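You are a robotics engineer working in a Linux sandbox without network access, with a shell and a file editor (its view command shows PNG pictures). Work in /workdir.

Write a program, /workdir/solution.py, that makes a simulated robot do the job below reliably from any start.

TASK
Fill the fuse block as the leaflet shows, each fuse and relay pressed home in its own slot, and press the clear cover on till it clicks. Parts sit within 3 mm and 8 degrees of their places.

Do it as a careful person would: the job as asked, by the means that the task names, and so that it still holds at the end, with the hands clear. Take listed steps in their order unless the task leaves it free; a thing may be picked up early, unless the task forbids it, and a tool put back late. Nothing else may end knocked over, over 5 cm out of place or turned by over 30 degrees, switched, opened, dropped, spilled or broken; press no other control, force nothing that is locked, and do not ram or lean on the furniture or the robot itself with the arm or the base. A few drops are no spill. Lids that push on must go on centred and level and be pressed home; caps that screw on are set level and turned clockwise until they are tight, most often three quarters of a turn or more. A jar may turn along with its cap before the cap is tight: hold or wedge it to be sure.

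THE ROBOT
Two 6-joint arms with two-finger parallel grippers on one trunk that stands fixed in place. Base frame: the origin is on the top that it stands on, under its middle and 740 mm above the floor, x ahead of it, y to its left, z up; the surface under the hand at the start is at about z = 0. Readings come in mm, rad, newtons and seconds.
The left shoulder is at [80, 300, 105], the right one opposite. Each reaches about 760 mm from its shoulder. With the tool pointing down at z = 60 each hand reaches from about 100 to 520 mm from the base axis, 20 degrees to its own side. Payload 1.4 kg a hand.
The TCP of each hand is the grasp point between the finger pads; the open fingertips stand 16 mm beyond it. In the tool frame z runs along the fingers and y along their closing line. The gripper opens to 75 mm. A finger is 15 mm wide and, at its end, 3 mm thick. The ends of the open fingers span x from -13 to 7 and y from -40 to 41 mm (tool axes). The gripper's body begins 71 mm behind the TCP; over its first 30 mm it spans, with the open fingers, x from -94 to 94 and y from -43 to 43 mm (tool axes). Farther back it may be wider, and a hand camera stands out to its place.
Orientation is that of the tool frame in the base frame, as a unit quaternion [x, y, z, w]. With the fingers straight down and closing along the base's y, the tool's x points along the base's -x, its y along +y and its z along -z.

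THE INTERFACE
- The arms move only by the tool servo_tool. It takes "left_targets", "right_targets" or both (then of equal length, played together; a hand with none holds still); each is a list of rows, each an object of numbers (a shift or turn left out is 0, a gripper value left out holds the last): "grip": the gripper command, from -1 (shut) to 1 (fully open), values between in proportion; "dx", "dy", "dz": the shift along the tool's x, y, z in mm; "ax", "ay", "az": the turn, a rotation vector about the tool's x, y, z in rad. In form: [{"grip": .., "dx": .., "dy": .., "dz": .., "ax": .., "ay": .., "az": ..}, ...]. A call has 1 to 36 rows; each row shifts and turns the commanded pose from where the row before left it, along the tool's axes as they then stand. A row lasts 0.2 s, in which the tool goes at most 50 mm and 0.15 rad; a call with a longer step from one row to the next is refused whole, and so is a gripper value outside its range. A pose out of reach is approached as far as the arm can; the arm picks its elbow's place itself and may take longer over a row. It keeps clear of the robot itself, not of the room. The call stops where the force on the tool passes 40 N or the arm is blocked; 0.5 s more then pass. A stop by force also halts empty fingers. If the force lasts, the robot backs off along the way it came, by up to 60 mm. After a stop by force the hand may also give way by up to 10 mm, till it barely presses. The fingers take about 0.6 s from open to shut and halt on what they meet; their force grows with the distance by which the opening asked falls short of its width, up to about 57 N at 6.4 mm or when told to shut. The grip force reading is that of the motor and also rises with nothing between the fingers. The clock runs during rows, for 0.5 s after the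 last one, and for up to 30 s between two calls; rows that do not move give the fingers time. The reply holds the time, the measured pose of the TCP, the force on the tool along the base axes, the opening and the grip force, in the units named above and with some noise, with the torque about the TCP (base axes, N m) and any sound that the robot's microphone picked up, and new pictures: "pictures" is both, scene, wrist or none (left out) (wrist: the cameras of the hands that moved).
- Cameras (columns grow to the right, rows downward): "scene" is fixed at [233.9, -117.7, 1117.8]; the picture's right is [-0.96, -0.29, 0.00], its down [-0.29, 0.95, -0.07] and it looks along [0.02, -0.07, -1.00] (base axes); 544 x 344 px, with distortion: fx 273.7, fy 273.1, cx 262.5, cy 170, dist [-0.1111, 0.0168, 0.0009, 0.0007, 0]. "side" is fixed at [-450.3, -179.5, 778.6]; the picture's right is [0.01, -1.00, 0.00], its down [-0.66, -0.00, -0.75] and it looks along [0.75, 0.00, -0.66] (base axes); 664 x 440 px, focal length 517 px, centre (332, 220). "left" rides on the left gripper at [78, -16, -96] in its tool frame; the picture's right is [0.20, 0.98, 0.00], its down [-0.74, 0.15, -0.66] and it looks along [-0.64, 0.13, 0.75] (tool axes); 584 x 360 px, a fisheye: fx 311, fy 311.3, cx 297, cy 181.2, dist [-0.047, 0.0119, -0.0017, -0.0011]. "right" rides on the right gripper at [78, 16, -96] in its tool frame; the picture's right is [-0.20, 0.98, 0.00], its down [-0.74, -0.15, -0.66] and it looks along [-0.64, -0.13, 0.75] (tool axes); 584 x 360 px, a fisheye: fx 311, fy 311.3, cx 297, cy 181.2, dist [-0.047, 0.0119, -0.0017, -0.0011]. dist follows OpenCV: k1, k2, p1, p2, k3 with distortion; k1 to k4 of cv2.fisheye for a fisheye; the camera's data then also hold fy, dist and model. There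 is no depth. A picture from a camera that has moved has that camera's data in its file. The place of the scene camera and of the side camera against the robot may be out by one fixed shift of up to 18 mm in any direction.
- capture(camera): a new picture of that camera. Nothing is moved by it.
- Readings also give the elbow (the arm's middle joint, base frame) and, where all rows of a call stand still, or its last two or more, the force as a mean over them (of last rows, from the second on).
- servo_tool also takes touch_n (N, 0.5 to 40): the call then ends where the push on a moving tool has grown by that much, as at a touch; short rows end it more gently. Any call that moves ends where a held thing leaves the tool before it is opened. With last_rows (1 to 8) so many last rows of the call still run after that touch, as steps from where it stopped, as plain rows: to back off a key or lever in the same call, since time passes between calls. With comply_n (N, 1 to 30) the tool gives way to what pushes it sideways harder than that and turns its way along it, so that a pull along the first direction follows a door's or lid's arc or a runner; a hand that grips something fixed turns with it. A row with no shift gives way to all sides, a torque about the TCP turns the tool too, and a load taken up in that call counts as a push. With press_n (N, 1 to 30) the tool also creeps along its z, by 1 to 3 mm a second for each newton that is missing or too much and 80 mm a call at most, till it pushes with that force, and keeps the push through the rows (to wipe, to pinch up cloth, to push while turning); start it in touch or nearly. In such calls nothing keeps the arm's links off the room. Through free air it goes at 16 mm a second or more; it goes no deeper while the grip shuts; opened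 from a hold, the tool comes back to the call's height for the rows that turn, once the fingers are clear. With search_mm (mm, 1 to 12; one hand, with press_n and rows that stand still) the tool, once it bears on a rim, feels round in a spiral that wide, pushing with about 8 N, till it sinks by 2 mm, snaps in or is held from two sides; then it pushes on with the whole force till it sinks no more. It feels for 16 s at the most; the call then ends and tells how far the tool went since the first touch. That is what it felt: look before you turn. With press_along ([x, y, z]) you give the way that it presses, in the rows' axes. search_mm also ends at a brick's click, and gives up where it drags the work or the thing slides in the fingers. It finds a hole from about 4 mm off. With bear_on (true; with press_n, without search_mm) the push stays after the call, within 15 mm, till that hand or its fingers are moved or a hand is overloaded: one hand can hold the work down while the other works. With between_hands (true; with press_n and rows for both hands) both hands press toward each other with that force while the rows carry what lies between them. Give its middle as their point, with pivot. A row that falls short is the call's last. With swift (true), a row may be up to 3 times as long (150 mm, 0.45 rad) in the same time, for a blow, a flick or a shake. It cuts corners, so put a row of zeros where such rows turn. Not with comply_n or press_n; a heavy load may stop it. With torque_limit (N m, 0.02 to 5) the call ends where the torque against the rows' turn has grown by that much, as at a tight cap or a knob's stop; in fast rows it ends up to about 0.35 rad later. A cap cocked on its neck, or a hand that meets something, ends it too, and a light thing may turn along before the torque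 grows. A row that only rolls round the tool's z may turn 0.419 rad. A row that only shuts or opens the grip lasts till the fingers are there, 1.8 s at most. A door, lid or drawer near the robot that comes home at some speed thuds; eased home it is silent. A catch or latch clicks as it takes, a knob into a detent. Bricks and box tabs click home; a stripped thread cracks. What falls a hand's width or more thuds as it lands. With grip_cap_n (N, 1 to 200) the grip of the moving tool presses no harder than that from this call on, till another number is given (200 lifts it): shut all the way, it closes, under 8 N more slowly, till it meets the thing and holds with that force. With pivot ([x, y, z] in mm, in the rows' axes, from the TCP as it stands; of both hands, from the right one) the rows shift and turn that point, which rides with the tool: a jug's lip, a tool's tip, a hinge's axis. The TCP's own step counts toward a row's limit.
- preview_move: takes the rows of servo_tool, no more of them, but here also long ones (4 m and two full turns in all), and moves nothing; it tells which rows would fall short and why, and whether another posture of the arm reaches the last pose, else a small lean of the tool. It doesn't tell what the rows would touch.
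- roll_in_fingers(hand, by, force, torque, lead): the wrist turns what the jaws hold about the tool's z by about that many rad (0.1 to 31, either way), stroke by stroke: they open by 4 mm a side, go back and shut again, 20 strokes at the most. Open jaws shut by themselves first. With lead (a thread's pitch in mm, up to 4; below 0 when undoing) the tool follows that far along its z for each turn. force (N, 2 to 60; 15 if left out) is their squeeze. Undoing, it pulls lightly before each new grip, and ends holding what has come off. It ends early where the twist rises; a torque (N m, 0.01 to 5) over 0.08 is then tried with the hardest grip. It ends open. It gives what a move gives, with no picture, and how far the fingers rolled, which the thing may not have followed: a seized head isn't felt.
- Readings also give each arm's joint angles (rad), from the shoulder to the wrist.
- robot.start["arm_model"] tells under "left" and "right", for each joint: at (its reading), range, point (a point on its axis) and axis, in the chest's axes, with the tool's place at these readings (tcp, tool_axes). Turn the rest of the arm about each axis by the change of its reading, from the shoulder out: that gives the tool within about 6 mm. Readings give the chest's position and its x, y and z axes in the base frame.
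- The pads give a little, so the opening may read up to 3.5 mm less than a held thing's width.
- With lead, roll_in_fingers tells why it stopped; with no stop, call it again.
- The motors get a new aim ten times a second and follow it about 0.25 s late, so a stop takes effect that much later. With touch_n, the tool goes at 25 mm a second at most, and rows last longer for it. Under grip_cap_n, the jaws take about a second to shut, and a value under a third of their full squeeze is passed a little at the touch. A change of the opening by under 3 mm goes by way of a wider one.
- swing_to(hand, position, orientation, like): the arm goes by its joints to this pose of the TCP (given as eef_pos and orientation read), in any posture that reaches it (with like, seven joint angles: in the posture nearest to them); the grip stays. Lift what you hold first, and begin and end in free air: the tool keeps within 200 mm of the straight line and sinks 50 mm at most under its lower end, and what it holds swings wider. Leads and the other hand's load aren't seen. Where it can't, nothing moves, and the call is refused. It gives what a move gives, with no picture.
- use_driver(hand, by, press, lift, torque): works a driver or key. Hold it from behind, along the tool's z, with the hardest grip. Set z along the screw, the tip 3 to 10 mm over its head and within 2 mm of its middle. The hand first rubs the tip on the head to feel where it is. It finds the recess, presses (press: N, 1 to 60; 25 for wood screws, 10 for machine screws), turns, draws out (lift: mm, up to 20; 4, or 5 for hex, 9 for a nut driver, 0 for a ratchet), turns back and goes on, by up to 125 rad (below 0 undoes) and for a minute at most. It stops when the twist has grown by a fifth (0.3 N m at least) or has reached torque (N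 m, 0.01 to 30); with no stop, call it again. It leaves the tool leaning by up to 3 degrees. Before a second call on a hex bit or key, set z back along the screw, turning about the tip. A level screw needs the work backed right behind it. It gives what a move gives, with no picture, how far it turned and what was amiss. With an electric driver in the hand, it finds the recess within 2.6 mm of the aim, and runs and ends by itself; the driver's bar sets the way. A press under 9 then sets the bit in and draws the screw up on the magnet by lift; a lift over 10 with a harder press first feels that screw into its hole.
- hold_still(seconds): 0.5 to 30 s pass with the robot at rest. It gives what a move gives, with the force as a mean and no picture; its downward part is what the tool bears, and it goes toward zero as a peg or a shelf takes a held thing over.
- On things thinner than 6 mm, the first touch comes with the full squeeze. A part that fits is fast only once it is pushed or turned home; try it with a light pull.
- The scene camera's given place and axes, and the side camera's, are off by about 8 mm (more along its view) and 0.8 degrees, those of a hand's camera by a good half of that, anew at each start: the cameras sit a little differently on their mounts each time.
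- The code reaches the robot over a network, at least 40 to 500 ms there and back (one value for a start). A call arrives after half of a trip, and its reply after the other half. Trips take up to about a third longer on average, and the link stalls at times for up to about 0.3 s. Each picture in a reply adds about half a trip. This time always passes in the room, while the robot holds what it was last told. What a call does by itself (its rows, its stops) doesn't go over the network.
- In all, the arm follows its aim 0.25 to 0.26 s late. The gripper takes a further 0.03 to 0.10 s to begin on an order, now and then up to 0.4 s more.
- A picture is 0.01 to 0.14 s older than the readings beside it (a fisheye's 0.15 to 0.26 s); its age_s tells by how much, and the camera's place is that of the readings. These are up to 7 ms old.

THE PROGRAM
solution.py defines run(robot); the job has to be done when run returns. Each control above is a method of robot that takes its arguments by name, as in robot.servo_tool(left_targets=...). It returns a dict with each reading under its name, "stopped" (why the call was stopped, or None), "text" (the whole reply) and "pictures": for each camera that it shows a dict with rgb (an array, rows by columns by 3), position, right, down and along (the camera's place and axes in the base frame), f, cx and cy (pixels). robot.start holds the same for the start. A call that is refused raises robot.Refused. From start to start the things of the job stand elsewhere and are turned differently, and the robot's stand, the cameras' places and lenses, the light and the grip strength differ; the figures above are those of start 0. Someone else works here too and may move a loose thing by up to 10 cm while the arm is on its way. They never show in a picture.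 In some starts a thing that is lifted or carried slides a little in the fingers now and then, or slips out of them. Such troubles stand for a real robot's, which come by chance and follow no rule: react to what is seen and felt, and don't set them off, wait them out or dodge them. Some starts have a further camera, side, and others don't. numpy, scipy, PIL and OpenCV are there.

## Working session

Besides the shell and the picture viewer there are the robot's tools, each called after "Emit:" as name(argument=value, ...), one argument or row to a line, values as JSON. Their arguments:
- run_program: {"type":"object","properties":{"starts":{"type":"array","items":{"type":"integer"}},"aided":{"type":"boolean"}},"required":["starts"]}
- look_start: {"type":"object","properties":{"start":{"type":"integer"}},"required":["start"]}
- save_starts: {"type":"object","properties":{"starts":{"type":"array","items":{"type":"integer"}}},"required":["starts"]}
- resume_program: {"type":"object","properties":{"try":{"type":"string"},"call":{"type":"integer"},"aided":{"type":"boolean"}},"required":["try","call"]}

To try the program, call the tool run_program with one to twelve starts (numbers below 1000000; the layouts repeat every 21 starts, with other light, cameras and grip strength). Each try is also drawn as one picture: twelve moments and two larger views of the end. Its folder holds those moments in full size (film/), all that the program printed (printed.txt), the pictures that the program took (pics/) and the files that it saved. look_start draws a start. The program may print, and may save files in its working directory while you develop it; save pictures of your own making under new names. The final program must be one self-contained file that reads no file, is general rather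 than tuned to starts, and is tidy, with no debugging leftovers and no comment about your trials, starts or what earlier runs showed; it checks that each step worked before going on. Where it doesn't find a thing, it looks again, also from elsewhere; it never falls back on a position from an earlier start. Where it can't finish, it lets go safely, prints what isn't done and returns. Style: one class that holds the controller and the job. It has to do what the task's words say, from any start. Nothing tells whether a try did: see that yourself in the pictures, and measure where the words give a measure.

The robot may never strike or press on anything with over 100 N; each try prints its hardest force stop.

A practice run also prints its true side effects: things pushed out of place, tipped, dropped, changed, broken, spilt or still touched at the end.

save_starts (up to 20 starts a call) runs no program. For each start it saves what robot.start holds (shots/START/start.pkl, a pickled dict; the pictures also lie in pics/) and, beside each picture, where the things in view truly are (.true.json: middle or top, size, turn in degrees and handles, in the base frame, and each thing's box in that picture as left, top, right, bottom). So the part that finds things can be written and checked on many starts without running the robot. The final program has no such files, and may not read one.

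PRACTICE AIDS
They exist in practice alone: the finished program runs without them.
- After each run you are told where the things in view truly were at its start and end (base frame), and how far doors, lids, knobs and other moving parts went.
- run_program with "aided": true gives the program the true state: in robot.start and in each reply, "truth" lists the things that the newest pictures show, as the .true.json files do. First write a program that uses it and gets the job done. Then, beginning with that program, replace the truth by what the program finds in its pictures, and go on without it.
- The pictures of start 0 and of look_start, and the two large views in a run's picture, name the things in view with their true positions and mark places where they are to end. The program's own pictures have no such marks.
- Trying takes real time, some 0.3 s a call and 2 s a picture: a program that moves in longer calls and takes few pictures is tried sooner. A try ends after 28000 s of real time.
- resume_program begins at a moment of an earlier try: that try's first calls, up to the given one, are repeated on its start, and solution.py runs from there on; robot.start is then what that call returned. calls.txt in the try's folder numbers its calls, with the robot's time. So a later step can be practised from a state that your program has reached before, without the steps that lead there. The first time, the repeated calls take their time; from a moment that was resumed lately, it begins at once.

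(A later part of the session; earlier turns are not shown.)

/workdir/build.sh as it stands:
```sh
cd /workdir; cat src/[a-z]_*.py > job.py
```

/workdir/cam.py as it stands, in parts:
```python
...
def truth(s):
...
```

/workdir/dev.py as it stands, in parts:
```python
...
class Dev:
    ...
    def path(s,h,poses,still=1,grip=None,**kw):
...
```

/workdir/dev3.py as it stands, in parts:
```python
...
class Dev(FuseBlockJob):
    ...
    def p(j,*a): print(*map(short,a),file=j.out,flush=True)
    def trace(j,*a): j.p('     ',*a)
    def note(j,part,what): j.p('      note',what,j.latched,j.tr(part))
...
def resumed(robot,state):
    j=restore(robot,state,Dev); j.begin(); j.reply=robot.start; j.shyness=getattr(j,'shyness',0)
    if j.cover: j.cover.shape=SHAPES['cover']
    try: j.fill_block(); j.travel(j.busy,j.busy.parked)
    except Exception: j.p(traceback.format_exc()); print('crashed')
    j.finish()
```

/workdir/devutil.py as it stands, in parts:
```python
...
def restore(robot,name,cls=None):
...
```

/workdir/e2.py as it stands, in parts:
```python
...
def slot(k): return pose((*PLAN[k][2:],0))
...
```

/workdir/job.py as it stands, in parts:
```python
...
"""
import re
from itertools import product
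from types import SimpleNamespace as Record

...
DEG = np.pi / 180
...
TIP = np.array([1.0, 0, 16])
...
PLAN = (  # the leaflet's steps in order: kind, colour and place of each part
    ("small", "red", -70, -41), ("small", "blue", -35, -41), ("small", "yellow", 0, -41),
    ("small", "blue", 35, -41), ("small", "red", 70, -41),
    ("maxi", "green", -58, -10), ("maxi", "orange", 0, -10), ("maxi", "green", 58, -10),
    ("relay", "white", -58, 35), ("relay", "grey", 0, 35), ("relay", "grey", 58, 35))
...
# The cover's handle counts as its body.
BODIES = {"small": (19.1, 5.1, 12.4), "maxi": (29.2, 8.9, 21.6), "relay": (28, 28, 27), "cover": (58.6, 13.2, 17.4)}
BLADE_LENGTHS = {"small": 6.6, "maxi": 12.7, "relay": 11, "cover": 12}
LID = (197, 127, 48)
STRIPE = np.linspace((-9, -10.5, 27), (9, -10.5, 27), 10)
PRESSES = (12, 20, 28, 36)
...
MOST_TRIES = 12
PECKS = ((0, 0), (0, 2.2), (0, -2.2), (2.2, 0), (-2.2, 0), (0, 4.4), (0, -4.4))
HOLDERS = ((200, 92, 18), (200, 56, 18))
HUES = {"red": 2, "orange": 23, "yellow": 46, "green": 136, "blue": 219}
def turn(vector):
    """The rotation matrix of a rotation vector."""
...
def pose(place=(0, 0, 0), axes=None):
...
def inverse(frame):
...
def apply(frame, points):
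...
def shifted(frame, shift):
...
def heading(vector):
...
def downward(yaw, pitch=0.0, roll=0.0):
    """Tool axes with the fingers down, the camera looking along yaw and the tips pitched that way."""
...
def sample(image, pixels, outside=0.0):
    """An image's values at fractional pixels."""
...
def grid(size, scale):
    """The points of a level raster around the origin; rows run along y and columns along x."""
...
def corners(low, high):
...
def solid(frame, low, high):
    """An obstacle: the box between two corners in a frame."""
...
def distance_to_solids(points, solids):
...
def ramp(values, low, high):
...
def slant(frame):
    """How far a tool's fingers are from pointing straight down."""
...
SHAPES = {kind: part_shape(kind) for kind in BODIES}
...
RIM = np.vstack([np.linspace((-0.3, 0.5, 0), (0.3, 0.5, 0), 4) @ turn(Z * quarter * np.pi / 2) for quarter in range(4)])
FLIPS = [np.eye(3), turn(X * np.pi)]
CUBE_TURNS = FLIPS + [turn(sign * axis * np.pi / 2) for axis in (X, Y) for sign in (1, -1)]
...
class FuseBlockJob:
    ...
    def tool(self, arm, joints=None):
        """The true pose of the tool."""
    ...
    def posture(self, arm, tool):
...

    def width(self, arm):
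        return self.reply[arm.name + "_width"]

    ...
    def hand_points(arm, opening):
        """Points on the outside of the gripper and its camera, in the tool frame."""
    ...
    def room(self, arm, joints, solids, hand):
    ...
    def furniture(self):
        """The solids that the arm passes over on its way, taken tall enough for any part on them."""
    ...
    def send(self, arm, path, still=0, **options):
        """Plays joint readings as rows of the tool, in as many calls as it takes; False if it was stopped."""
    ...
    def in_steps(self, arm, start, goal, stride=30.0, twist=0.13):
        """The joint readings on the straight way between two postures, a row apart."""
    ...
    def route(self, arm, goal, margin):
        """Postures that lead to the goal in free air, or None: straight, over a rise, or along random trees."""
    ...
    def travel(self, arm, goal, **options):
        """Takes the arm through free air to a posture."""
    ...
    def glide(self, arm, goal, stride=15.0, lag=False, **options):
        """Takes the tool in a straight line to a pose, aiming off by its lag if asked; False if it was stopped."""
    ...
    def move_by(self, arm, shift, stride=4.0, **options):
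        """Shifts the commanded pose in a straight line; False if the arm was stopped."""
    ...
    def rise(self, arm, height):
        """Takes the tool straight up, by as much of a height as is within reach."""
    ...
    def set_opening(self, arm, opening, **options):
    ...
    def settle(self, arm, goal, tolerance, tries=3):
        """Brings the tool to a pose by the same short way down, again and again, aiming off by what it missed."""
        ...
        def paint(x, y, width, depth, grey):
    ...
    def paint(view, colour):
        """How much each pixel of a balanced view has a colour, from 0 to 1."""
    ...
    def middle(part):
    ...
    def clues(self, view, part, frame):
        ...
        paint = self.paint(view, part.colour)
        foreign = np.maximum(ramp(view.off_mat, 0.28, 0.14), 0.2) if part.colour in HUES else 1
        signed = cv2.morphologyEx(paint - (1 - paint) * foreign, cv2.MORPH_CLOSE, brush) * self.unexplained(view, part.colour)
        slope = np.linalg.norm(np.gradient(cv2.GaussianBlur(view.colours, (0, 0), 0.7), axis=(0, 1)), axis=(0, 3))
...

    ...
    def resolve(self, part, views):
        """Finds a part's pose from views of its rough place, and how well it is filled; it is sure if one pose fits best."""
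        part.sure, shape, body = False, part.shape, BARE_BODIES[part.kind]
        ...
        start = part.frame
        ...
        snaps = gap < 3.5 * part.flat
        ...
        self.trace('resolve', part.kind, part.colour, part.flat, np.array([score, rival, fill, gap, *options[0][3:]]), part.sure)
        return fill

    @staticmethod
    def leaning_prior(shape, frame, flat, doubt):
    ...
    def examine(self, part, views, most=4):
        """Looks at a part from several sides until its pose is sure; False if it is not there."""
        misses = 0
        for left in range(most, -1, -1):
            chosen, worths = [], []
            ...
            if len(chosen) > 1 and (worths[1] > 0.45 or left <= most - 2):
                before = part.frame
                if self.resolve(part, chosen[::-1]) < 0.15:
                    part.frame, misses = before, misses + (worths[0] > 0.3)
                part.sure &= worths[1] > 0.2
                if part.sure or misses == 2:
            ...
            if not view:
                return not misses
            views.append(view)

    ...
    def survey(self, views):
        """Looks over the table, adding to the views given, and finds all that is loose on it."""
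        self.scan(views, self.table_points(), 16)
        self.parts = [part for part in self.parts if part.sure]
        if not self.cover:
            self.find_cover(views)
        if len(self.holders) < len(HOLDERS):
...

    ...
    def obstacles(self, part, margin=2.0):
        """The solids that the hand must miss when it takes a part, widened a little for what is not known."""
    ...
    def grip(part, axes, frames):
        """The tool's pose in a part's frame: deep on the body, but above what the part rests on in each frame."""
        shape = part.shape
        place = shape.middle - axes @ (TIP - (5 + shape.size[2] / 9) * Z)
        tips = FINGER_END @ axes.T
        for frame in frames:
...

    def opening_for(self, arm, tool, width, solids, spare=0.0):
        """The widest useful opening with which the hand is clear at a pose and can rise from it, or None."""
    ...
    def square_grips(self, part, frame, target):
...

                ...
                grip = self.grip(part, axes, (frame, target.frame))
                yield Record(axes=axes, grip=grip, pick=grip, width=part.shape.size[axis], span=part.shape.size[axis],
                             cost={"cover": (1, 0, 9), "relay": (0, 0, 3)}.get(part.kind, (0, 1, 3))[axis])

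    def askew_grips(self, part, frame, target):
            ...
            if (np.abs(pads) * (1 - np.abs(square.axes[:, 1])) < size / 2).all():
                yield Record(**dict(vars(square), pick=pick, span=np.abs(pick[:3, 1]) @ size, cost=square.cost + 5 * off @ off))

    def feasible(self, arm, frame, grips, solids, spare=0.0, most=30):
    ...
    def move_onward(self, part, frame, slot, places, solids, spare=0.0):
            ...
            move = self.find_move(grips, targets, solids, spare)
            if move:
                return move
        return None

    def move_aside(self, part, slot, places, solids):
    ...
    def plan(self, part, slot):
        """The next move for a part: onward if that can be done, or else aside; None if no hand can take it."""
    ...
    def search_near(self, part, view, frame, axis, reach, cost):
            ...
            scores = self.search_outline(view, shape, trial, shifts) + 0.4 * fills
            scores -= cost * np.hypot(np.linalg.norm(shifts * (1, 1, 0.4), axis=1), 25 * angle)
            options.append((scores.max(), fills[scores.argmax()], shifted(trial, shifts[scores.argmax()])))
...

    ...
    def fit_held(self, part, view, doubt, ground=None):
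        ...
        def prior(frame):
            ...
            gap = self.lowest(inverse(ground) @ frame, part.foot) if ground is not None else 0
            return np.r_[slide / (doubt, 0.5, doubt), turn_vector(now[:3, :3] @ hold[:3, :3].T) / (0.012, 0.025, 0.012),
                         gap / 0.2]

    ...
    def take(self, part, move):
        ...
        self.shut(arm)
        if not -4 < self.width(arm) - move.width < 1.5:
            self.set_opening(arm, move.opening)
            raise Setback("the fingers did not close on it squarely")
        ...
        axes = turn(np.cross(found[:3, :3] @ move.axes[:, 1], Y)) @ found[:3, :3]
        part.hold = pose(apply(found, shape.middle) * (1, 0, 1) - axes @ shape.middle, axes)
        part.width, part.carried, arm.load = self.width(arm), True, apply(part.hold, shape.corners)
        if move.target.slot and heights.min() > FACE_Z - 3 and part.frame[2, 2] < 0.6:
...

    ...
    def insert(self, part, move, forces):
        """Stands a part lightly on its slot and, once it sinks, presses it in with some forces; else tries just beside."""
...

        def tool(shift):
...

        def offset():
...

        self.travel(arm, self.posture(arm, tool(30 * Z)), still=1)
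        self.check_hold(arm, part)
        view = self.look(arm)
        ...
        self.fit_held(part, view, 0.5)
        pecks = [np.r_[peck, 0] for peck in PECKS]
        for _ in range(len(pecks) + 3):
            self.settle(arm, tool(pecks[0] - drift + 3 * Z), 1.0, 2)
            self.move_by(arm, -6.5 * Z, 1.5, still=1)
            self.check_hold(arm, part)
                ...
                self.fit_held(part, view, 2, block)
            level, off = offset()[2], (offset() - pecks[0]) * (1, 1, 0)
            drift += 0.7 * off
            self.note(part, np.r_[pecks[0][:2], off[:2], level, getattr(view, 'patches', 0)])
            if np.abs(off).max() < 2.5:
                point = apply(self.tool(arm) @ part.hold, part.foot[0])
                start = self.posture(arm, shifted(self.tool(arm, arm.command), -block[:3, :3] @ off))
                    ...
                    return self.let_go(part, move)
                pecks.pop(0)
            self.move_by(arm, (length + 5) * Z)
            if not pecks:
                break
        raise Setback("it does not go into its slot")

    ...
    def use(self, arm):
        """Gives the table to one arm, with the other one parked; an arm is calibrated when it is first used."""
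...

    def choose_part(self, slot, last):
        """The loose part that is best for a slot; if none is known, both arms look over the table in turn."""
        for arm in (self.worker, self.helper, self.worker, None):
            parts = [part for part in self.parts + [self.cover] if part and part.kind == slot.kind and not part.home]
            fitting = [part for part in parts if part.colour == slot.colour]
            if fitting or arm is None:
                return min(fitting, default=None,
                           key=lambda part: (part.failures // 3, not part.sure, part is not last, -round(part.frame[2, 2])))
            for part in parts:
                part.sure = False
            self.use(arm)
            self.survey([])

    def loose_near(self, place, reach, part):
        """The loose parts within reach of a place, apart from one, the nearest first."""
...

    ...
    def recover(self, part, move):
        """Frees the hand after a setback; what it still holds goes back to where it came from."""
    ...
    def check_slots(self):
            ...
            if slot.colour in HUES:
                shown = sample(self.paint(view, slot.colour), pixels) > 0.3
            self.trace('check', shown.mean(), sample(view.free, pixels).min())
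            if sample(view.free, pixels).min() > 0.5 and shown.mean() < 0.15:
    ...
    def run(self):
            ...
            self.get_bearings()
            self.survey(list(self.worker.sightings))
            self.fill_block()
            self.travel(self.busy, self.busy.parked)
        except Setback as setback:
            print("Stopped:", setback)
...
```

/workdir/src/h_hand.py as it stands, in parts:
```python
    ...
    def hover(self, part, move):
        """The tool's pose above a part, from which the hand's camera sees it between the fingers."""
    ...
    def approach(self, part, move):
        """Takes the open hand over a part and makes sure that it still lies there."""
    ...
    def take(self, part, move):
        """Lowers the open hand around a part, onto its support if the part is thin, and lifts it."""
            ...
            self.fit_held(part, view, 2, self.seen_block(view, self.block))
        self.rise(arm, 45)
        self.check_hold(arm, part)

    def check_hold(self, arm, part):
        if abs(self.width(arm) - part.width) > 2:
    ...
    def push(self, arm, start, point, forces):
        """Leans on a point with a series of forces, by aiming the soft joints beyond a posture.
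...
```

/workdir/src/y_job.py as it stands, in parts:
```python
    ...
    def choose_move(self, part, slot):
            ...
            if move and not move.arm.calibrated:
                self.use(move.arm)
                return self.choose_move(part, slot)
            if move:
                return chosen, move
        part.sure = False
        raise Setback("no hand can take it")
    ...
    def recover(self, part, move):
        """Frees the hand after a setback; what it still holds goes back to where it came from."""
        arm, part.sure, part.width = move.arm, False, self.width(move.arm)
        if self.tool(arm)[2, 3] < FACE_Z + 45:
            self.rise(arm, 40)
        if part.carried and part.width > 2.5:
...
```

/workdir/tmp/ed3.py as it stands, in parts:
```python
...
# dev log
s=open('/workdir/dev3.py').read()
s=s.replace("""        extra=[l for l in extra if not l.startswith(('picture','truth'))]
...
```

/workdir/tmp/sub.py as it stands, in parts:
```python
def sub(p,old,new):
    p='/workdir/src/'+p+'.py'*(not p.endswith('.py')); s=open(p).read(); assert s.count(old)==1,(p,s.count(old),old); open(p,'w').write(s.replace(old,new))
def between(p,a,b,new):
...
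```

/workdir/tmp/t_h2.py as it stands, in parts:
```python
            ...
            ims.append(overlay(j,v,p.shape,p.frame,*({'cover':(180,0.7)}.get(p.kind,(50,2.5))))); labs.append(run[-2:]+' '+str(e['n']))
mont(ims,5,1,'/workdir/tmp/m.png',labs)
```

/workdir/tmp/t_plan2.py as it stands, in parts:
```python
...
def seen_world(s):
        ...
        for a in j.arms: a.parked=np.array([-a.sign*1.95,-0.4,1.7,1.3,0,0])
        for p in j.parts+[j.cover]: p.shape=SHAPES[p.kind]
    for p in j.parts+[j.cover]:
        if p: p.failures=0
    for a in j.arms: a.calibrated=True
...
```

```bash
cd /workdir; cat > tmp/ed1.py <<'E'
import sys; sys.path.insert(0,'/workdir/tmp')
from sub import *
# A
sub('a_head','"relay": (28, 28, 27),','"relay": (27.4, 27.4, 26.4),')
sub('a_head','"relay": 11, ','"relay": 11.3, ')
sub('a_head','np.linspace((-9, -10.5, 27), (9, -10.5, 27), 10)','np.linspace((-9, -10.5, 26.7), (9, -10.5, 26.7), 10)')
# E
sub('a_head','PECKS = ((0, 0), (0, 2.2), (0, -2.2), (2.2, 0), (-2.2, 0), (0, 4.4), (0, -4.4))\n','')
sub('a_head','FLIPS = [np.eye(3)','PECKS = grid((7.5, 9.5), 2).reshape(-1, 3)\nFLIPS = [np.eye(3)')
sub('h_hand','''        pecks = [np.r_[peck, 0] for peck in PECKS]
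        for _ in range(len(pecks) + 3):
            self.settle(arm, tool(pecks[0] - drift + 3 * Z), 1.0, 2)
''','''        chances = (1.5 + (PECKS ** 2).sum(1)) ** -2
        for _ in range(10):
            aim = PECKS[(entering(PECKS[:, None]) @ chances).argmax()]
            self.settle(arm, tool(aim - drift + 3 * Z), 1.0, 2)
''')
sub('h_hand','''            level, off = offset()[2], (offset() - pecks[0]) * (1, 1, 0)
            drift += 0.7 * off
            self.note(part, np.r_[pecks[0][:2], off[:2], level, getattr(view, 'patches', 0)])
            if np.abs(off).max() < 2.5:
''','''            level, off = offset()[2], (offset() - aim) * (1, 1, 0)
            drift += 0.4 * off
            self.note(part, np.r_[aim[:2], off[:2], level, getattr(view, 'patches', 0)])
            if level < -4 or entering(offset()) @ chances > 0.3 * entering(aim) @ chances:
''')
sub('h_hand','''                pecks.pop(0)
            self.move_by(arm, (length + 5) * Z)
            if not pecks:
                break
''','''                chances *= 1 - 0.85 * entering(offset())
            self.move_by(arm, (length + 5) * Z)
''')
sub('h_hand','''        self.travel(arm, self.posture(arm, tool(30 * Z)), still=1)
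''','''        def entering(shift):
            """How likely the part is to go in from a place, for each of the places where its slot may truly be."""
            return ramp(np.linalg.norm((PECKS - shift) * (0.8, 1, 0), axis=-1), 2.0, 0.7)

        self.travel(arm, self.posture(arm, tool(30 * Z)), still=1)
''')
sub('h_hand','''np.linalg.norm(shifts * (1, 1, 0.4), axis=1), 25 * angle)''','''np.linalg.norm(shifts * (1, 1, 0.4), axis=1), 50 * angle)''')
sub('h_hand','''/ (0.012, 0.025, 0.012),
                         gap / 0.2]''','''/ 0.012, gap / 0.2]''')
# F
sub('f_parts','''        foreign = np.maximum(ramp(view.off_mat, 0.28, 0.14), 0.2) if part.colour in HUES else 1
''','''        sheen = ramp(view.colours[..., 1], 125, 145) * (part.colour == "green")
        foreign = np.maximum(ramp(view.off_mat, 0.28, 0.14) * (1 - sheen), 0.2) if part.colour in HUES else 1
''')
# C
sub('y_job','''                shown = sample(self.paint(view, slot.colour), pixels) > 0.3
''','''                shown = sample(cv2.dilate(self.paint(view, slot.colour), np.ones((9, 9))), pixels) > 0.3
''')
# B
sub('g_plan','''        """The tool's pose in a part's frame: deep on the body, but above what the part rests on in each frame."""
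        shape = part.shape
        place = shape.middle - axes @ (TIP - (5 + shape.size[2] / 9) * Z)
''','''        """The tool's pose in a part's frame: deep on the body, but above what the part rests on in each frame."""
        shape = part.shape
        place = shape.middle - axes @ (TIP - (5 + shape.size[2] / 9) * Z) - abs(axes[2, 1]) * BLADE_LENGTHS[part.kind] / 2 * Z
''')
sub('g_plan','''                yield Record(axes=axes, grip=grip, pick=grip, width=part.shape.size[axis], span=part.shape.size[axis],
''','''                width = part.shape.size[axis] + (axis == 2) * BLADE_LENGTHS[part.kind]
                yield Record(axes=axes, grip=grip, pick=grip, width=width, span=width,
''')
sub('g_plan','''                yield Record(**dict(vars(square), pick=pick, span=np.abs(pick[:3, 1]) @ size, cost=square.cost + 5 * off @ off))
''','''                span = 2 * np.abs(apply(inverse(pick), part.shape.corners[:8 if part is self.cover else None])[:, 1]).max()
                yield Record(**dict(vars(square), pick=pick, span=span, cost=square.cost + 5 * off @ off))
''')
sub('h_hand','''        if not -4 < self.width(arm) - move.width < 1.5:
''','''        body = np.abs(move.axes[:, 1]) @ shape.size
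        if not body - 4 < self.width(arm) < move.width + 1.5:
''')
sub('h_hand','''        part.hold = pose(apply(found, shape.middle) * (1, 0, 1) - axes @ shape.middle, axes)
''','''        beside = axes[1, 2] * (self.width(arm) + 1.2 - body) / 2
        part.hold = pose(apply(found, shape.middle) * (1, 0, 1) + beside * Y - axes @ shape.middle, axes)
''')
# D
sub('f_parts','''        """Finds a part's pose from views of its rough place, and how well it is filled; it is sure if one pose fits best."""''',
'''        """Finds a part's pose from views of its rough place, and how well it fits; it is sure if no other pose fits."""''')
sub('f_parts','''        return fill

''','''        return min(fill, score)

''')
sub('f_parts','''        """Looks at a part from several sides until its pose is sure; False if it is not there."""
        misses = 0
''','''        """Looks at a part from several sides until its pose is sure; False if it does not seem to be there."""
        misses, fit = 0, 0
''')
sub('f_parts','''                before = part.frame
                if self.resolve(part, chosen[::-1]) < 0.15:
''','''                before = part.frame
                fit = self.resolve(part, chosen[::-1])
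                if fit < 0.15:
''')
sub('f_parts','''                return not misses
''','''                return fit > 0.25
''')
sub('f_parts','''        self.parts = [part for part in self.parts if part.sure]
        if not self.cover:
''','''        if not (self.cover and self.cover.sure):
''')
between('y_job','    def choose_part','    def loose_near','''    def choose_part(self, slot, last):
        """The loose part that is best for a slot; with none known, or one in doubt, the arms look over the table in turn."""
        for arm in (self.worker, self.helper, self.worker, None):
            parts = [part for part in self.parts + [self.cover] if part and part.kind == slot.kind and not part.home]
            best = min((part for part in parts if part.colour == slot.colour), default=None,
                       key=lambda part: (part.failures // 3, not part.sure, part is not last, -round(part.frame[2, 2])))
            if arm is None or best and (best.sure or best.failures % 3 < 2):
                return best
            for part in parts:
                part.sure = False
            self.use(arm)
            self.survey([])

''')
sub('y_job','''            if move:
                part.failures += 1
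                self.recover(part, move)
''','''            if part:
                part.failures += 1
            if move:
                self.recover(part, move)
''')
sub('y_job','''            self.survey(list(self.worker.sightings))
''','''            self.survey(list(self.worker.sightings))
            if len(self.parts) < len(PLAN):
                self.survey([])
''')
E
python3 tmp/ed1.py; sh build.sh; python3 - <<'E'
import sys; sys.path.insert(0,'/workdir')
from job import *
ch=(1.5+(PECKS**2).sum(1))**-2
ent=lambda s: ramp(np.linalg.norm((PECKS-s)*(0.8,1,0),axis=-1),2.0,0.7)
for i in range(10):
    a=PECKS[(ent(PECKS[:,None])@ch).argmax()]; print(a[:2],round(ent(a)@ch/ch.sum(),2),[round(ent(a+d*Y)@ch/(ent(a)@ch),2) for d in (-2.5,-2,-1,1,2,2.5)]); ch=ch*(1-0.85*ent(a))
E
```

```text
[0. 0.] 0.61 [np.float64(0.15), np.float64(0.29), np.float64(0.75), np.float64(0.75), np.float64(0.29), np.float64(0.15)]
[0. 0.] 0.34 [np.float64(0.44), np.float64(0.61), np.float64(0.9), np.float64(0.9), np.float64(0.61), np.float64(0.44)]
[ 0.  -1.5] 0.23 [np.float64(0.19), np.float64(0.34), np.float64(0.78), np.float64(0.85), np.float64(0.85), np.float64(0.95)]
[0.  1.5] 0.28 [np.float64(0.36), np.float64(0.42), np.float64(0.77), np.float64(0.78), np.float64(0.35), np.float64(0.19)]
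[-2.  0.] 0.19 [np.float64(0.56), np.float64(0.68), np.float64(0.9), np.float64(0.9), np.float64(0.68), np.float64(0.56)]
[2. 0.] 0.23 [np.float64(0.56), np.float64(0.69), np.float64(0.9), np.float64(0.9), np.float64(0.69), np.float64(0.56)]
[0.  2.5] 0.16 [np.float64(0.45), np.float64(0.51), np.float64(0.85), np.float64(0.75), np.float64(0.35), np.float64(0.19)]
[ 0.  -2.5] 0.18 [np.float64(0.19), np.float64(0.35), np.float64(0.75), np.float64(0.85), np.float64(0.5), np.float64(0.41)]
[-2.  -1.5] 0.14 [np.float64(0.47), np.float64(0.62), np.float64(0.92), np.float64(0.85), np.float64(0.85), np.float64(0.93)]
[2.  1.5] 0.16 [np.float64(0.93), np.float64(0.85), np.float64(0.85), np.float64(0.92), np.float64(0.62), np.float64(0.47)]
```

```bash
cd /workdir; cat > tmp/ed2.py <<'E'
import sys; sys.path.insert(0,'/workdir/tmp')
from sub import *
sub('a_head','import re\n','import re\nfrom contextlib import contextmanager\n')
sub('h_hand','''    def check_hold(''','''    def holder_of(self, part):
        """The holder in which a part's blades stick, or None."""
        foot = apply(part.frame, [-BLADE_LENGTHS[part.kind] * Z])
        sunk = (each for each in self.holders if distance_to_solids(foot, [solid(each.frame, *each.shape.boxes[0])]) < -1.5)
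        return next(sunk, None)

    def fingertip_hold(self, arm, holder, part):
        """The pose in which shut fingertips stand on a holder as near to a part as the other hand leaves room, or None."""
        solids, size = self.obstacles(part), holder.shape.size
        spots = apply(holder.frame, grid(size[:2] - 20, 1 / 18).reshape(-1, 3) + size[2] * Z)
        ways = sorted((downward(*angles) for angles in product(np.arange(0, 6.2, 0.35), (-0.6, 0, 0.4), (-0.6, 0, 0.6))), key=slant)
        tools = (pose(spot, axes) @ pose(-TIP) for spot in sorted(spots, key=lambda spot: np.linalg.norm(spot - self.middle(part)))
                 for axes in ways)
        return next((tool for tool in tools if self.opening_for(arm, shifted(tool, 8 * Z), 0, solids)), None)

    @contextmanager
    def holding_down(self, holder, part):
        """Lets the other hand lean on a holder for a while, which is light enough to come up with a part."""
        taker, arm = self.busy, self.other(self.busy)
        self.busy, start = arm, None
        try:
            tool = holder and self.fingertip_hold(arm, holder, part)
            if tool is not None:
                self.set_opening(arm, 0)
                self.travel(arm, self.posture(arm, shifted(tool, 40 * Z)))
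                self.move_by(arm, -42 * Z)
                start = arm.command
                self.trace('hold down', apply(inverse(holder.frame), apply(tool, TIP)), slant(tool))
                any(self.push(arm, start, apply(tool, TIP), [-force * Z]) for force in PRESSES[1::-1])
            self.busy = taker
            yield
        finally:
            if start is not None:
                self.send(arm, self.in_steps(arm, arm.command, start, 12))
                self.rise(arm, 40)
                self.busy = arm
            self.use(taker)

    def check_hold(''')
sub('y_job','''        self.use(move.arm)
        self.approach(part, move)
        part.sure = False
        self.take(part, move)
''','''        holder = self.holder_of(part)
        if holder:
            self.use(self.other(move.arm))
        self.use(move.arm)
        self.approach(part, move)
        with self.holding_down(holder, part):
            part.sure = False
            self.take(part, move)
''')
sub('b_motion','''    def width(self, arm):''','''    def other(self, arm):
        return self.arms[arm is self.arms[0]]

    def width(self, arm):''')
E
python3 tmp/ed2.py; sh build.sh; ls runs/039_start33/state_*| head -30 | tr '\n' ' '; cat > solution.py <<'E'
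import sys; sys.path.insert(0,'/workdir')
from dev3 import *
def run(robot): resumed(robot,'/workdir/runs/039_start33/state_99.pkl')
E
python3 - <<'E'
import re
s=open('/workdir/dev3.py').read()
s=s.replace("    if j.cover: j.cover.shape=SHAPES['cover']\n","    for p in j.parts+[j.cover]:\n        if p: p.shape=SHAPES[p.kind]\n")
open('/workdir/dev3.py','w').write(s)
E
```

```text
runs/039_start33/state_124.pkl runs/039_start33/state_150.pkl runs/039_start33/state_197.pkl runs/039_start33/state_220.pkl runs/039_start33/state_239.pkl runs/039_start33/state_249.pkl runs/039_start33/state_263.pkl runs/039_start33/state_277.pkl runs/039_start33/state_291.pkl runs/039_start33/state_307.pkl runs/039_start33/state_320.pkl runs/039_start33/state_374.pkl runs/039_start33/state_391.pkl runs/039_start33/state_405.pkl runs/039_start33/state_419.pkl runs/039_start33/state_439.pkl runs/039_start33/state_454.pkl runs/039_start33/state_471.pkl runs/039_start33/state_480.pkl runs/039_start33/state_499.pkl runs/039_start33/state_505.pkl runs/039_start33/state_519.pkl runs/039_start33/state_525.pkl runs/039_start33/state_569.pkl runs/039_start33/state_588.pkl runs/039_start33/state_604.pkl runs/039_start33/state_618.pkl runs/039_start33/state_632.pkl runs/039_start33/state_646.pkl runs/039_start33/state_660.pkl 
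```

```bash
cd /workdir; cat > tmp/t_hold.py <<'E'
import sys; sys.path[:0]=['/workdir']
from dev3 import *
class R: start=None; Refused=Exception
j=restore(R,'/workdir/runs/039_start33/state_99.pkl',Dev); j.out=sys.stdout
for p in j.parts: p.shape=SHAPES[p.kind]
print([(p.kind,p.colour) for p in j.parts+[j.cover] if j.holder_of(p)])
p=[p for p in j.parts if j.holder_of(p)][0]; slot=j.slots[4]
m=j.plan(p,slot); m.arm.command=j.posture(m.arm,j.hover(p,m)); j.busy=j.other(m.arm); h=j.holder_of(p)
t=time.time(); tool=j.fingertip_hold(j.busy,h,p); print(time.time()-t,apply(inverse(h.frame),[apply(tool,TIP),j.middle(p)]),slant(tool)/DEG)
t=time.time(); r=j.route(j.busy,j.posture(j.busy,shifted(tool,40*Z)),20) if j.reply.update({'left_width':0}) is None else 0; print(time.time()-t,r and len(r))
for p in j.parts:
    t=time.time(); s=[s for s in j.slots if s.kind==p.kind and s.colour==p.colour][0]; m=j.plan(p,s); print(p.colour,p.kind,round(time.time()-t,1),m and ('xyz'[np.abs(m.axes[:,1]).argmax()],m.arm.name,m.pick is not m.grip,round(m.opening,1),round(m.span,1),round(slant(p.frame@m.pick)/DEG)))
E
python3 tmp/t_hold.py; cd tmp; timeout 550 python3 t_plan2.py 0 5 11 12 16 2>&1 | tail -12 | cut -c1-250
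```

```text
[]
0 d287 sy+0:y40/40 mo+0:z30v/30T,x35/55 mg+58:x0/0F,x40/50 rg+58:y30v/30T,x0/0 5
5 d253 sr+70:x35v/35S-70,x0/0 sb-35:Hx5/5T,x0/0F,x40/50 sr-70:z20/20F,x40/50 mg+58:z40v/40F,x35/55 mo+0:x17/5F,x40/50 mg-58:x5/5F,x35/55 4
11 d319 sb+35:x0/0F,x40/50 mg-58:x0/0F,x40/50 mo+0:x25/25F,x40/50 mg+58:x35/55 rw-58:-- cb+0:y40v/40F,y10/10 3
12 d274 sy+0:z10/10F,x45/45 sr-70:~x30v/30F,[c6.8 o14]x40/50 mg+58:z30v/30F,x35/55 mo+0:x0/0F,x35/55 mg-58:x0/0F,x40/50 rg+0:y0/0T,y35/45T,x5/5 cb+0:y25/25 6
16 d308 sb+35:x25/25 mg+58:Hz25/25F,x40/50 mo+0:z40v/40F,x40/50 mg-58:~x4/20F,[c1.5 o14]x45/45 cb+0:y25/25 3Traceback (most recent call last):
  File "/workdir/tmp/t_hold.py", line 7, in <module>
    p=[p for p in j.parts if j.holder_of(p)][0]; slot=j.slots[4]
      ~~~~~~~~~~~~~~~~~~~~~~~~~~~~~~~~~~~~~~^^^
IndexError: list index out of range
```

```bash
cd /workdir; cat tmp/t_plan2.py; python3 - <<'E'
import sys; sys.path[:0]=['/workdir']
from dev3 import *
class R: start=None; Refused=Exception
j=restore(R,'/workdir/runs/039_start33/state_99.pkl',Dev)
for h in j.holders: print(apply(inverse(j.block),h.frame[:3,3]),h.shape.size,heading((inverse(j.block)@h.frame)[:,0])/DEG)
for p in j.parts: print(p.kind,p.colour,apply(inverse(j.holders[0].frame),p.frame[:3,3]))
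from cam import truth
for s in (11,):
  for t in truth(s): print(t['name'],t['centre'],t['yaw'],t['tilt'])
E
```

```text
from t_plan import *
W=pickle.load(open('/workdir/tmp/worlds.pkl','rb'))
def seen_world(s):
    j=world(s)
    if s in W:
        L=W[s]; j.arms,j.block,j.leaflet=L['arms'],L['block'],L['leaflet']; j.holders,j.cover,j.parts=L['holders'],L['cover'],L['parts']
        j.worker=next(a for a in j.arms if a.name==L['worker']); j.helper=next(a for a in j.arms if a.name!=L['worker'])
        for a in j.arms: a.parked=np.array([-a.sign*1.95,-0.4,1.7,1.3,0,0])
        for p in j.parts+[j.cover]: p.shape=SHAPES[p.kind]
    for p in j.parts+[j.cover]:
        if p: p.failures=0
    for a in j.arms: a.calibrated=True
    return j
if __name__=='__main__':
  for s in map(int,sys.argv[1:]):
    j=seen_world(s); o=[]; t0=time.time(); j.survey=j.use=lambda *a: None
    for slot in sorted(j.slots,key=lambda s:(list(BODIES).index(s.kind),j.distance_to_slot(s))):
        txt='%s%s%+d:'%(slot.kind[0],slot.colour[0],slot.place[0,3]); p=None
        for k in range(5):
            t1=time.time(); p=j.choose_part(slot,p)
            if p is None: txt+='--'; break
            try: q,m=j.choose_move(p,slot)
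            except Setback: txt+='FAIL'; break
            txt+='%s%s%s%s%d%s/%d%s'%('N'*(q is not p),'H'*(m.arm is j.helper),'~'*(m.pick is not m.grip),'xyz'[np.abs(m.axes[:,1]).argmax()],round(slant(q.frame@m.pick)/DEG),'v'*int((q.frame@m.pick)[2,0]<-.5),round(slant(m.target.frame@m.grip)/DEG),'' if m.target.slot is slot else 'S%+d,'%m.target.slot.place[0,3] if m.target.slot else ('F,' if m.target.frame[2,3]>40 else 'T,'))
            if m.pick is not m.grip: txt+='[c%.1f o%.0f]'%(m.cost,m.opening-m.span)
            if time.time()-t1>8: txt+='(%ds)'%(time.time()-t1)
            q.frame=m.target.frame; q.sure=True
            if not m.target.slot:
                R=levelled(q.frame[:3,:3])
                if q.kind=='small' and R[2,2]>.9: R=R@turn(X*np.pi/2)
                q.frame=j.resting(q.shape,R,j.middle(q)*(1,1,0)+j.lowest(q.frame,q.shape.corners)*Z)
            if m.target.slot is slot: break
        if p: p.home=p.sure=True; p.frame=j.block@slot.place; slot.part=p
        o.append(txt)
    print(s,'d%d'%j.distance_to_slot(j.slots[-1]),' '.join(x for x in o if not re.fullmatch(r'.*:[xy]\d{1,2}/\d{1,2}',x) or int(x.split('/')[-1])>20),round(time.time()-t0),flush=True)
[-271.2    -4.26  -44.07] [200.  92.  18.] -0.03863836801297061
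[298.19 -22.09 -44.07] [200.  56.  18.] 176.13270856903728
relay white [ 364.88 -126.4    11.35]
relay grey [ 495.83 -170.75   11.56]
relay grey [477.54  63.19  14.5 ]
maxi green [-149.91  -25.33    4.37]
maxi green [  70.4  -121.      4.74]
maxi orange [ 30.31 110.11   4.55]
small red [277.74 -75.49  12.94]
small red [68.96 44.64 19.04]
small blue [ 94.53 101.06   6.69]
small blue [ 224.37 -103.57    6.96]
small yellow [153.98  18.26  12.72]
red small fuse [153.0, -191.0, 10.0] 163.0 0
blue small fuse [308.0, -35.0, 10.0] -48.0 0
yellow small fuse [268.0, -32.0, 10.0] -135.0 0
blue small fuse [255.0, -107.0, 13.0] -159.0 90
red small fuse [83.0, -93.0, 10.0] -79.0 0
green maxi fuse [381.0, -30.0, 5.0] -37.0 90
orange maxi fuse [312.0, 153.0, 5.0] -80.0 90
green maxi fuse [307.0, 56.0, 5.0] -116.0 90
white cube relay [598.0, -540.0, 19.0] 145.0 0
grey cube relay [342.0, -448.0, 19.0] -100.0 0
grey cube relay [453.0, -139.0, 19.0] -171.0 0
clear fuse cover [600.0, -302.0, 33.0] -43.0 0
relay holder [499.0, -407.0, 9.0] -45.0 0
fuse holder [145.0, 4.0, 9.0] -45.0 0
leaflet [569.0, 10.0, 133.0] -47.0 0
```

```bash
cd /workdir; python3 - <<'E'
import sys; sys.path.insert(0,'/workdir/tmp')
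from sub import *
sub('h_hand','''        foot = apply(part.frame, [-BLADE_LENGTHS[part.kind] * Z])
        sunk = (each for each in self.holders if distance_to_solids(foot, [solid(each.frame, *each.shape.boxes[0])]) < -1.5)
''','''        points = apply(part.frame, part.shape.corners)
        sunk = (each for each in self.holders if distance_to_solids(points, [solid(each.frame, *each.shape.boxes[0])]).min() < -3)
''')
E
sh build.sh; python3 tmp/t_hold.py; cat > solution.py <<'E'
import sys; sys.path.insert(0,'/workdir')
from dev3 import whole as run
E
python3 tmp/lint.py job.py
```

```text
[('small', 'red')]
1.6806979179382324 [[ 27.   -27.    18.  ]
 [ 68.95  44.64  25.24]] 47.06416650701702
0.09232926368713379 None
white relay 0.1 ('y', 'right', False, np.float64(41.4), np.float64(27.4), 0)
grey relay 0.1 ('x', 'right', False, np.float64(41.4), np.float64(27.4), 0)
grey relay 2.0 ('y', 'right', False, np.float64(41.4), np.float64(27.4), 0)
green maxi 0.2 ('z', 'right', False, np.float64(48.3), np.float64(34.3), 30)
green maxi 0.3 ('x', 'right', False, np.float64(43.2), np.float64(29.2), 0)
orange maxi 0.4 ('x', 'right', False, np.float64(43.2), np.float64(29.2), 0)
red small 2.0 ('x', 'right', True, np.float64(35.3), np.float64(21.3), 40)
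red small 0.1 ('x', 'right', False, np.float64(33.1), np.float64(19.1), 0)
blue small 0.1 ('x', 'right', False, np.float64(29.1), np.float64(19.1), 0)
blue small 0.1 ('x', 'right', False, np.float64(33.1), np.float64(19.1), 0)
yellow small 0.6 ('z', 'right', False, np.float64(24.0), np.float64(19.0), 10)
args holding_down in make_move
```

```bash
cd /workdir; cat > tmp/ed3.py <<'E'
import sys; sys.path.insert(0,'/workdir/tmp')
from sub import *
sub('a_head','from contextlib import contextmanager\n','')
between('h_hand','    @contextmanager','    def check_hold(','''    def pull_out(self, part, holder):
        """Pulls a part out of a holder while the other hand leans on it, since it is light enough to come along."""
        taker, arm = self.busy, self.other(self.busy)
        self.busy = arm
        tool = self.fingertip_hold(arm, holder, part)
        if tool is not None:
            self.set_opening(arm, 0)
            self.travel(arm, self.posture(arm, shifted(tool, 20 * Z) @ pose(-25 * Z)))
            self.glide(arm, shifted(tool, 8 * Z))
            self.move_by(arm, -10 * Z)
            start, point = arm.command, apply(tool, TIP)
            self.trace('hold down', apply(inverse(holder.frame), point), slant(tool))
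            if not self.push(arm, start, point, [-PRESSES[1] * Z]):
                self.push(arm, start, point, [-PRESSES[0] * Z])
            self.rise(taker, 45)
            self.push(arm, start, point, [0 * Z])
            self.glide(arm, shifted(tool, 20 * Z) @ pose(-25 * Z))
        self.use(taker)

''')
sub('h_hand','''        return next((tool for tool in tools if self.opening_for(arm, shifted(tool, 8 * Z), 0, solids)), None)''',
'''        return next((tool for tool in tools if self.opening_for(arm, shifted(tool, 8 * Z), 0, solids, 4)), None)''')
sub('y_job','''        holder = self.holder_of(part)
        if holder:
            self.use(self.other(move.arm))
        self.use(move.arm)
        self.approach(part, move)
        with self.holding_down(holder, part):
            part.sure = False
            self.take(part, move)
''','''        if self.holder_of(part):
            self.use(self.other(move.arm))
        self.use(move.arm)
        self.approach(part, move)
        part.sure = False
        self.take(part, move)
''')
sub('h_hand','''        self.rise(arm, 45)
        self.check_hold(arm, part)
''','''        if self.holder_of(part):
            self.pull_out(part, self.holder_of(part))
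        self.rise(arm, 45)
        self.check_hold(arm, part)
''')
sub('y_job','''        arm, part.sure, part.width = move.arm, False, self.width(move.arm)
''','''        arm, part.sure, part.width = move.arm, False, self.width(move.arm)
        self.use(arm)
''')
E
python3 tmp/ed3.py; sh build.sh; cat > tmp/t_hold.py <<'E'
import sys; sys.path[:0]=['/workdir']
from dev3 import *
class R: start=None; Refused=Exception
j=restore(R,'/workdir/runs/039_start33/state_99.pkl',Dev); j.out=sys.stdout
for p in j.parts: p.shape=SHAPES[p.kind]
p=[p for p in j.parts if j.holder_of(p)][0]; slot=j.slots[4]
m=j.plan(p,slot); m.arm.command=j.posture(m.arm,p.frame@m.pick); j.busy=a=j.other(m.arm); h=j.holder_of(p); a.opening=0; j.reply['left_width']=0
t=time.time(); tool=j.fingertip_hold(j.busy,h,p); print(time.time()-t,apply(inverse(h.frame),[apply(tool,TIP),j.middle(p)]),slant(tool)/DEG,j.posture(a,tool))
g=j.posture(a,shifted(tool,20*Z)@pose(-25*Z)); hand=j.hand_points(a,0)
print(j.room(a,g,j.furniture(),hand),j.room(a,a.command,j.furniture(),hand),a.command)
for mg in (35,20,8):
    t=time.time(); r=j.route(a,g,mg); print(mg,time.time()-t,r and len(r))
E
python3 tmp/t_hold.py
```

```text
2.7722249031066895 [[-27.   -27.    18.  ]
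 [ 68.95  44.64  25.24]] 34.37746770784939 [-0.52 -0.18  2.54  0.19  0.2  -1.28]
16.29797480081254 83.26378728920565 [ 1.95 -0.4   1.7   1.3   0.    0.  ]
35 0.12307977676391602 18
20 0.07230257987976074 8
8 0.04169917106628418 2
```

```bash
cd /workdir; python3 - <<'E'
import sys; sys.path.insert(0,'/workdir/tmp')
from sub import *
between('h_hand','    def fingertip_hold','    def pull_out','''    def fingertip_hold(self, arm, holder, part):
        """The pose in which shut fingertips keep a holder best from tipping as a part is pulled out of it, or None."""
        solids, size, pull = self.obstacles(part), holder.shape.size, apply(inverse(holder.frame), self.middle(part))
        spots = sorted(grid(size[:2] - 20, 1 / 15).reshape(-1, 3) + size[2] * Z,
                       key=lambda spot: max(((size / 2 + side * pull) / (size / 2 + side * spot))[:2].max() for side in (1, -1)))
        ways = sorted((downward(*angles) for angles in product(np.arange(0, 6.2, 0.35), (-0.6, 0, 0.4), (-0.6, 0, 0.6))), key=slant)
        tools = (pose(apply(holder.frame, spot), axes) @ pose(-TIP) for spot in spots for axes in ways)
        return next((tool for tool in tools if self.opening_for(arm, shifted(tool, 8 * Z), 0, solids, 4)), None)

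''')
E
sh build.sh; python3 tmp/t_hold.py; python3 tmp/lint.py job.py
```

```text
2.283358097076416 [[-37.5  -13.5   18.  ]
 [ 68.95  44.64  25.24]] 34.37746770784939 [-0.37  0.01  2.34  0.35  0.44 -0.82]
12.792376585050818 83.26378728920565 [ 1.95 -0.4   1.7   1.3   0.    0.  ]
35 0.07656979560852051 12
20 0.056817054748535156 7
8 0.0341334342956543 2
```

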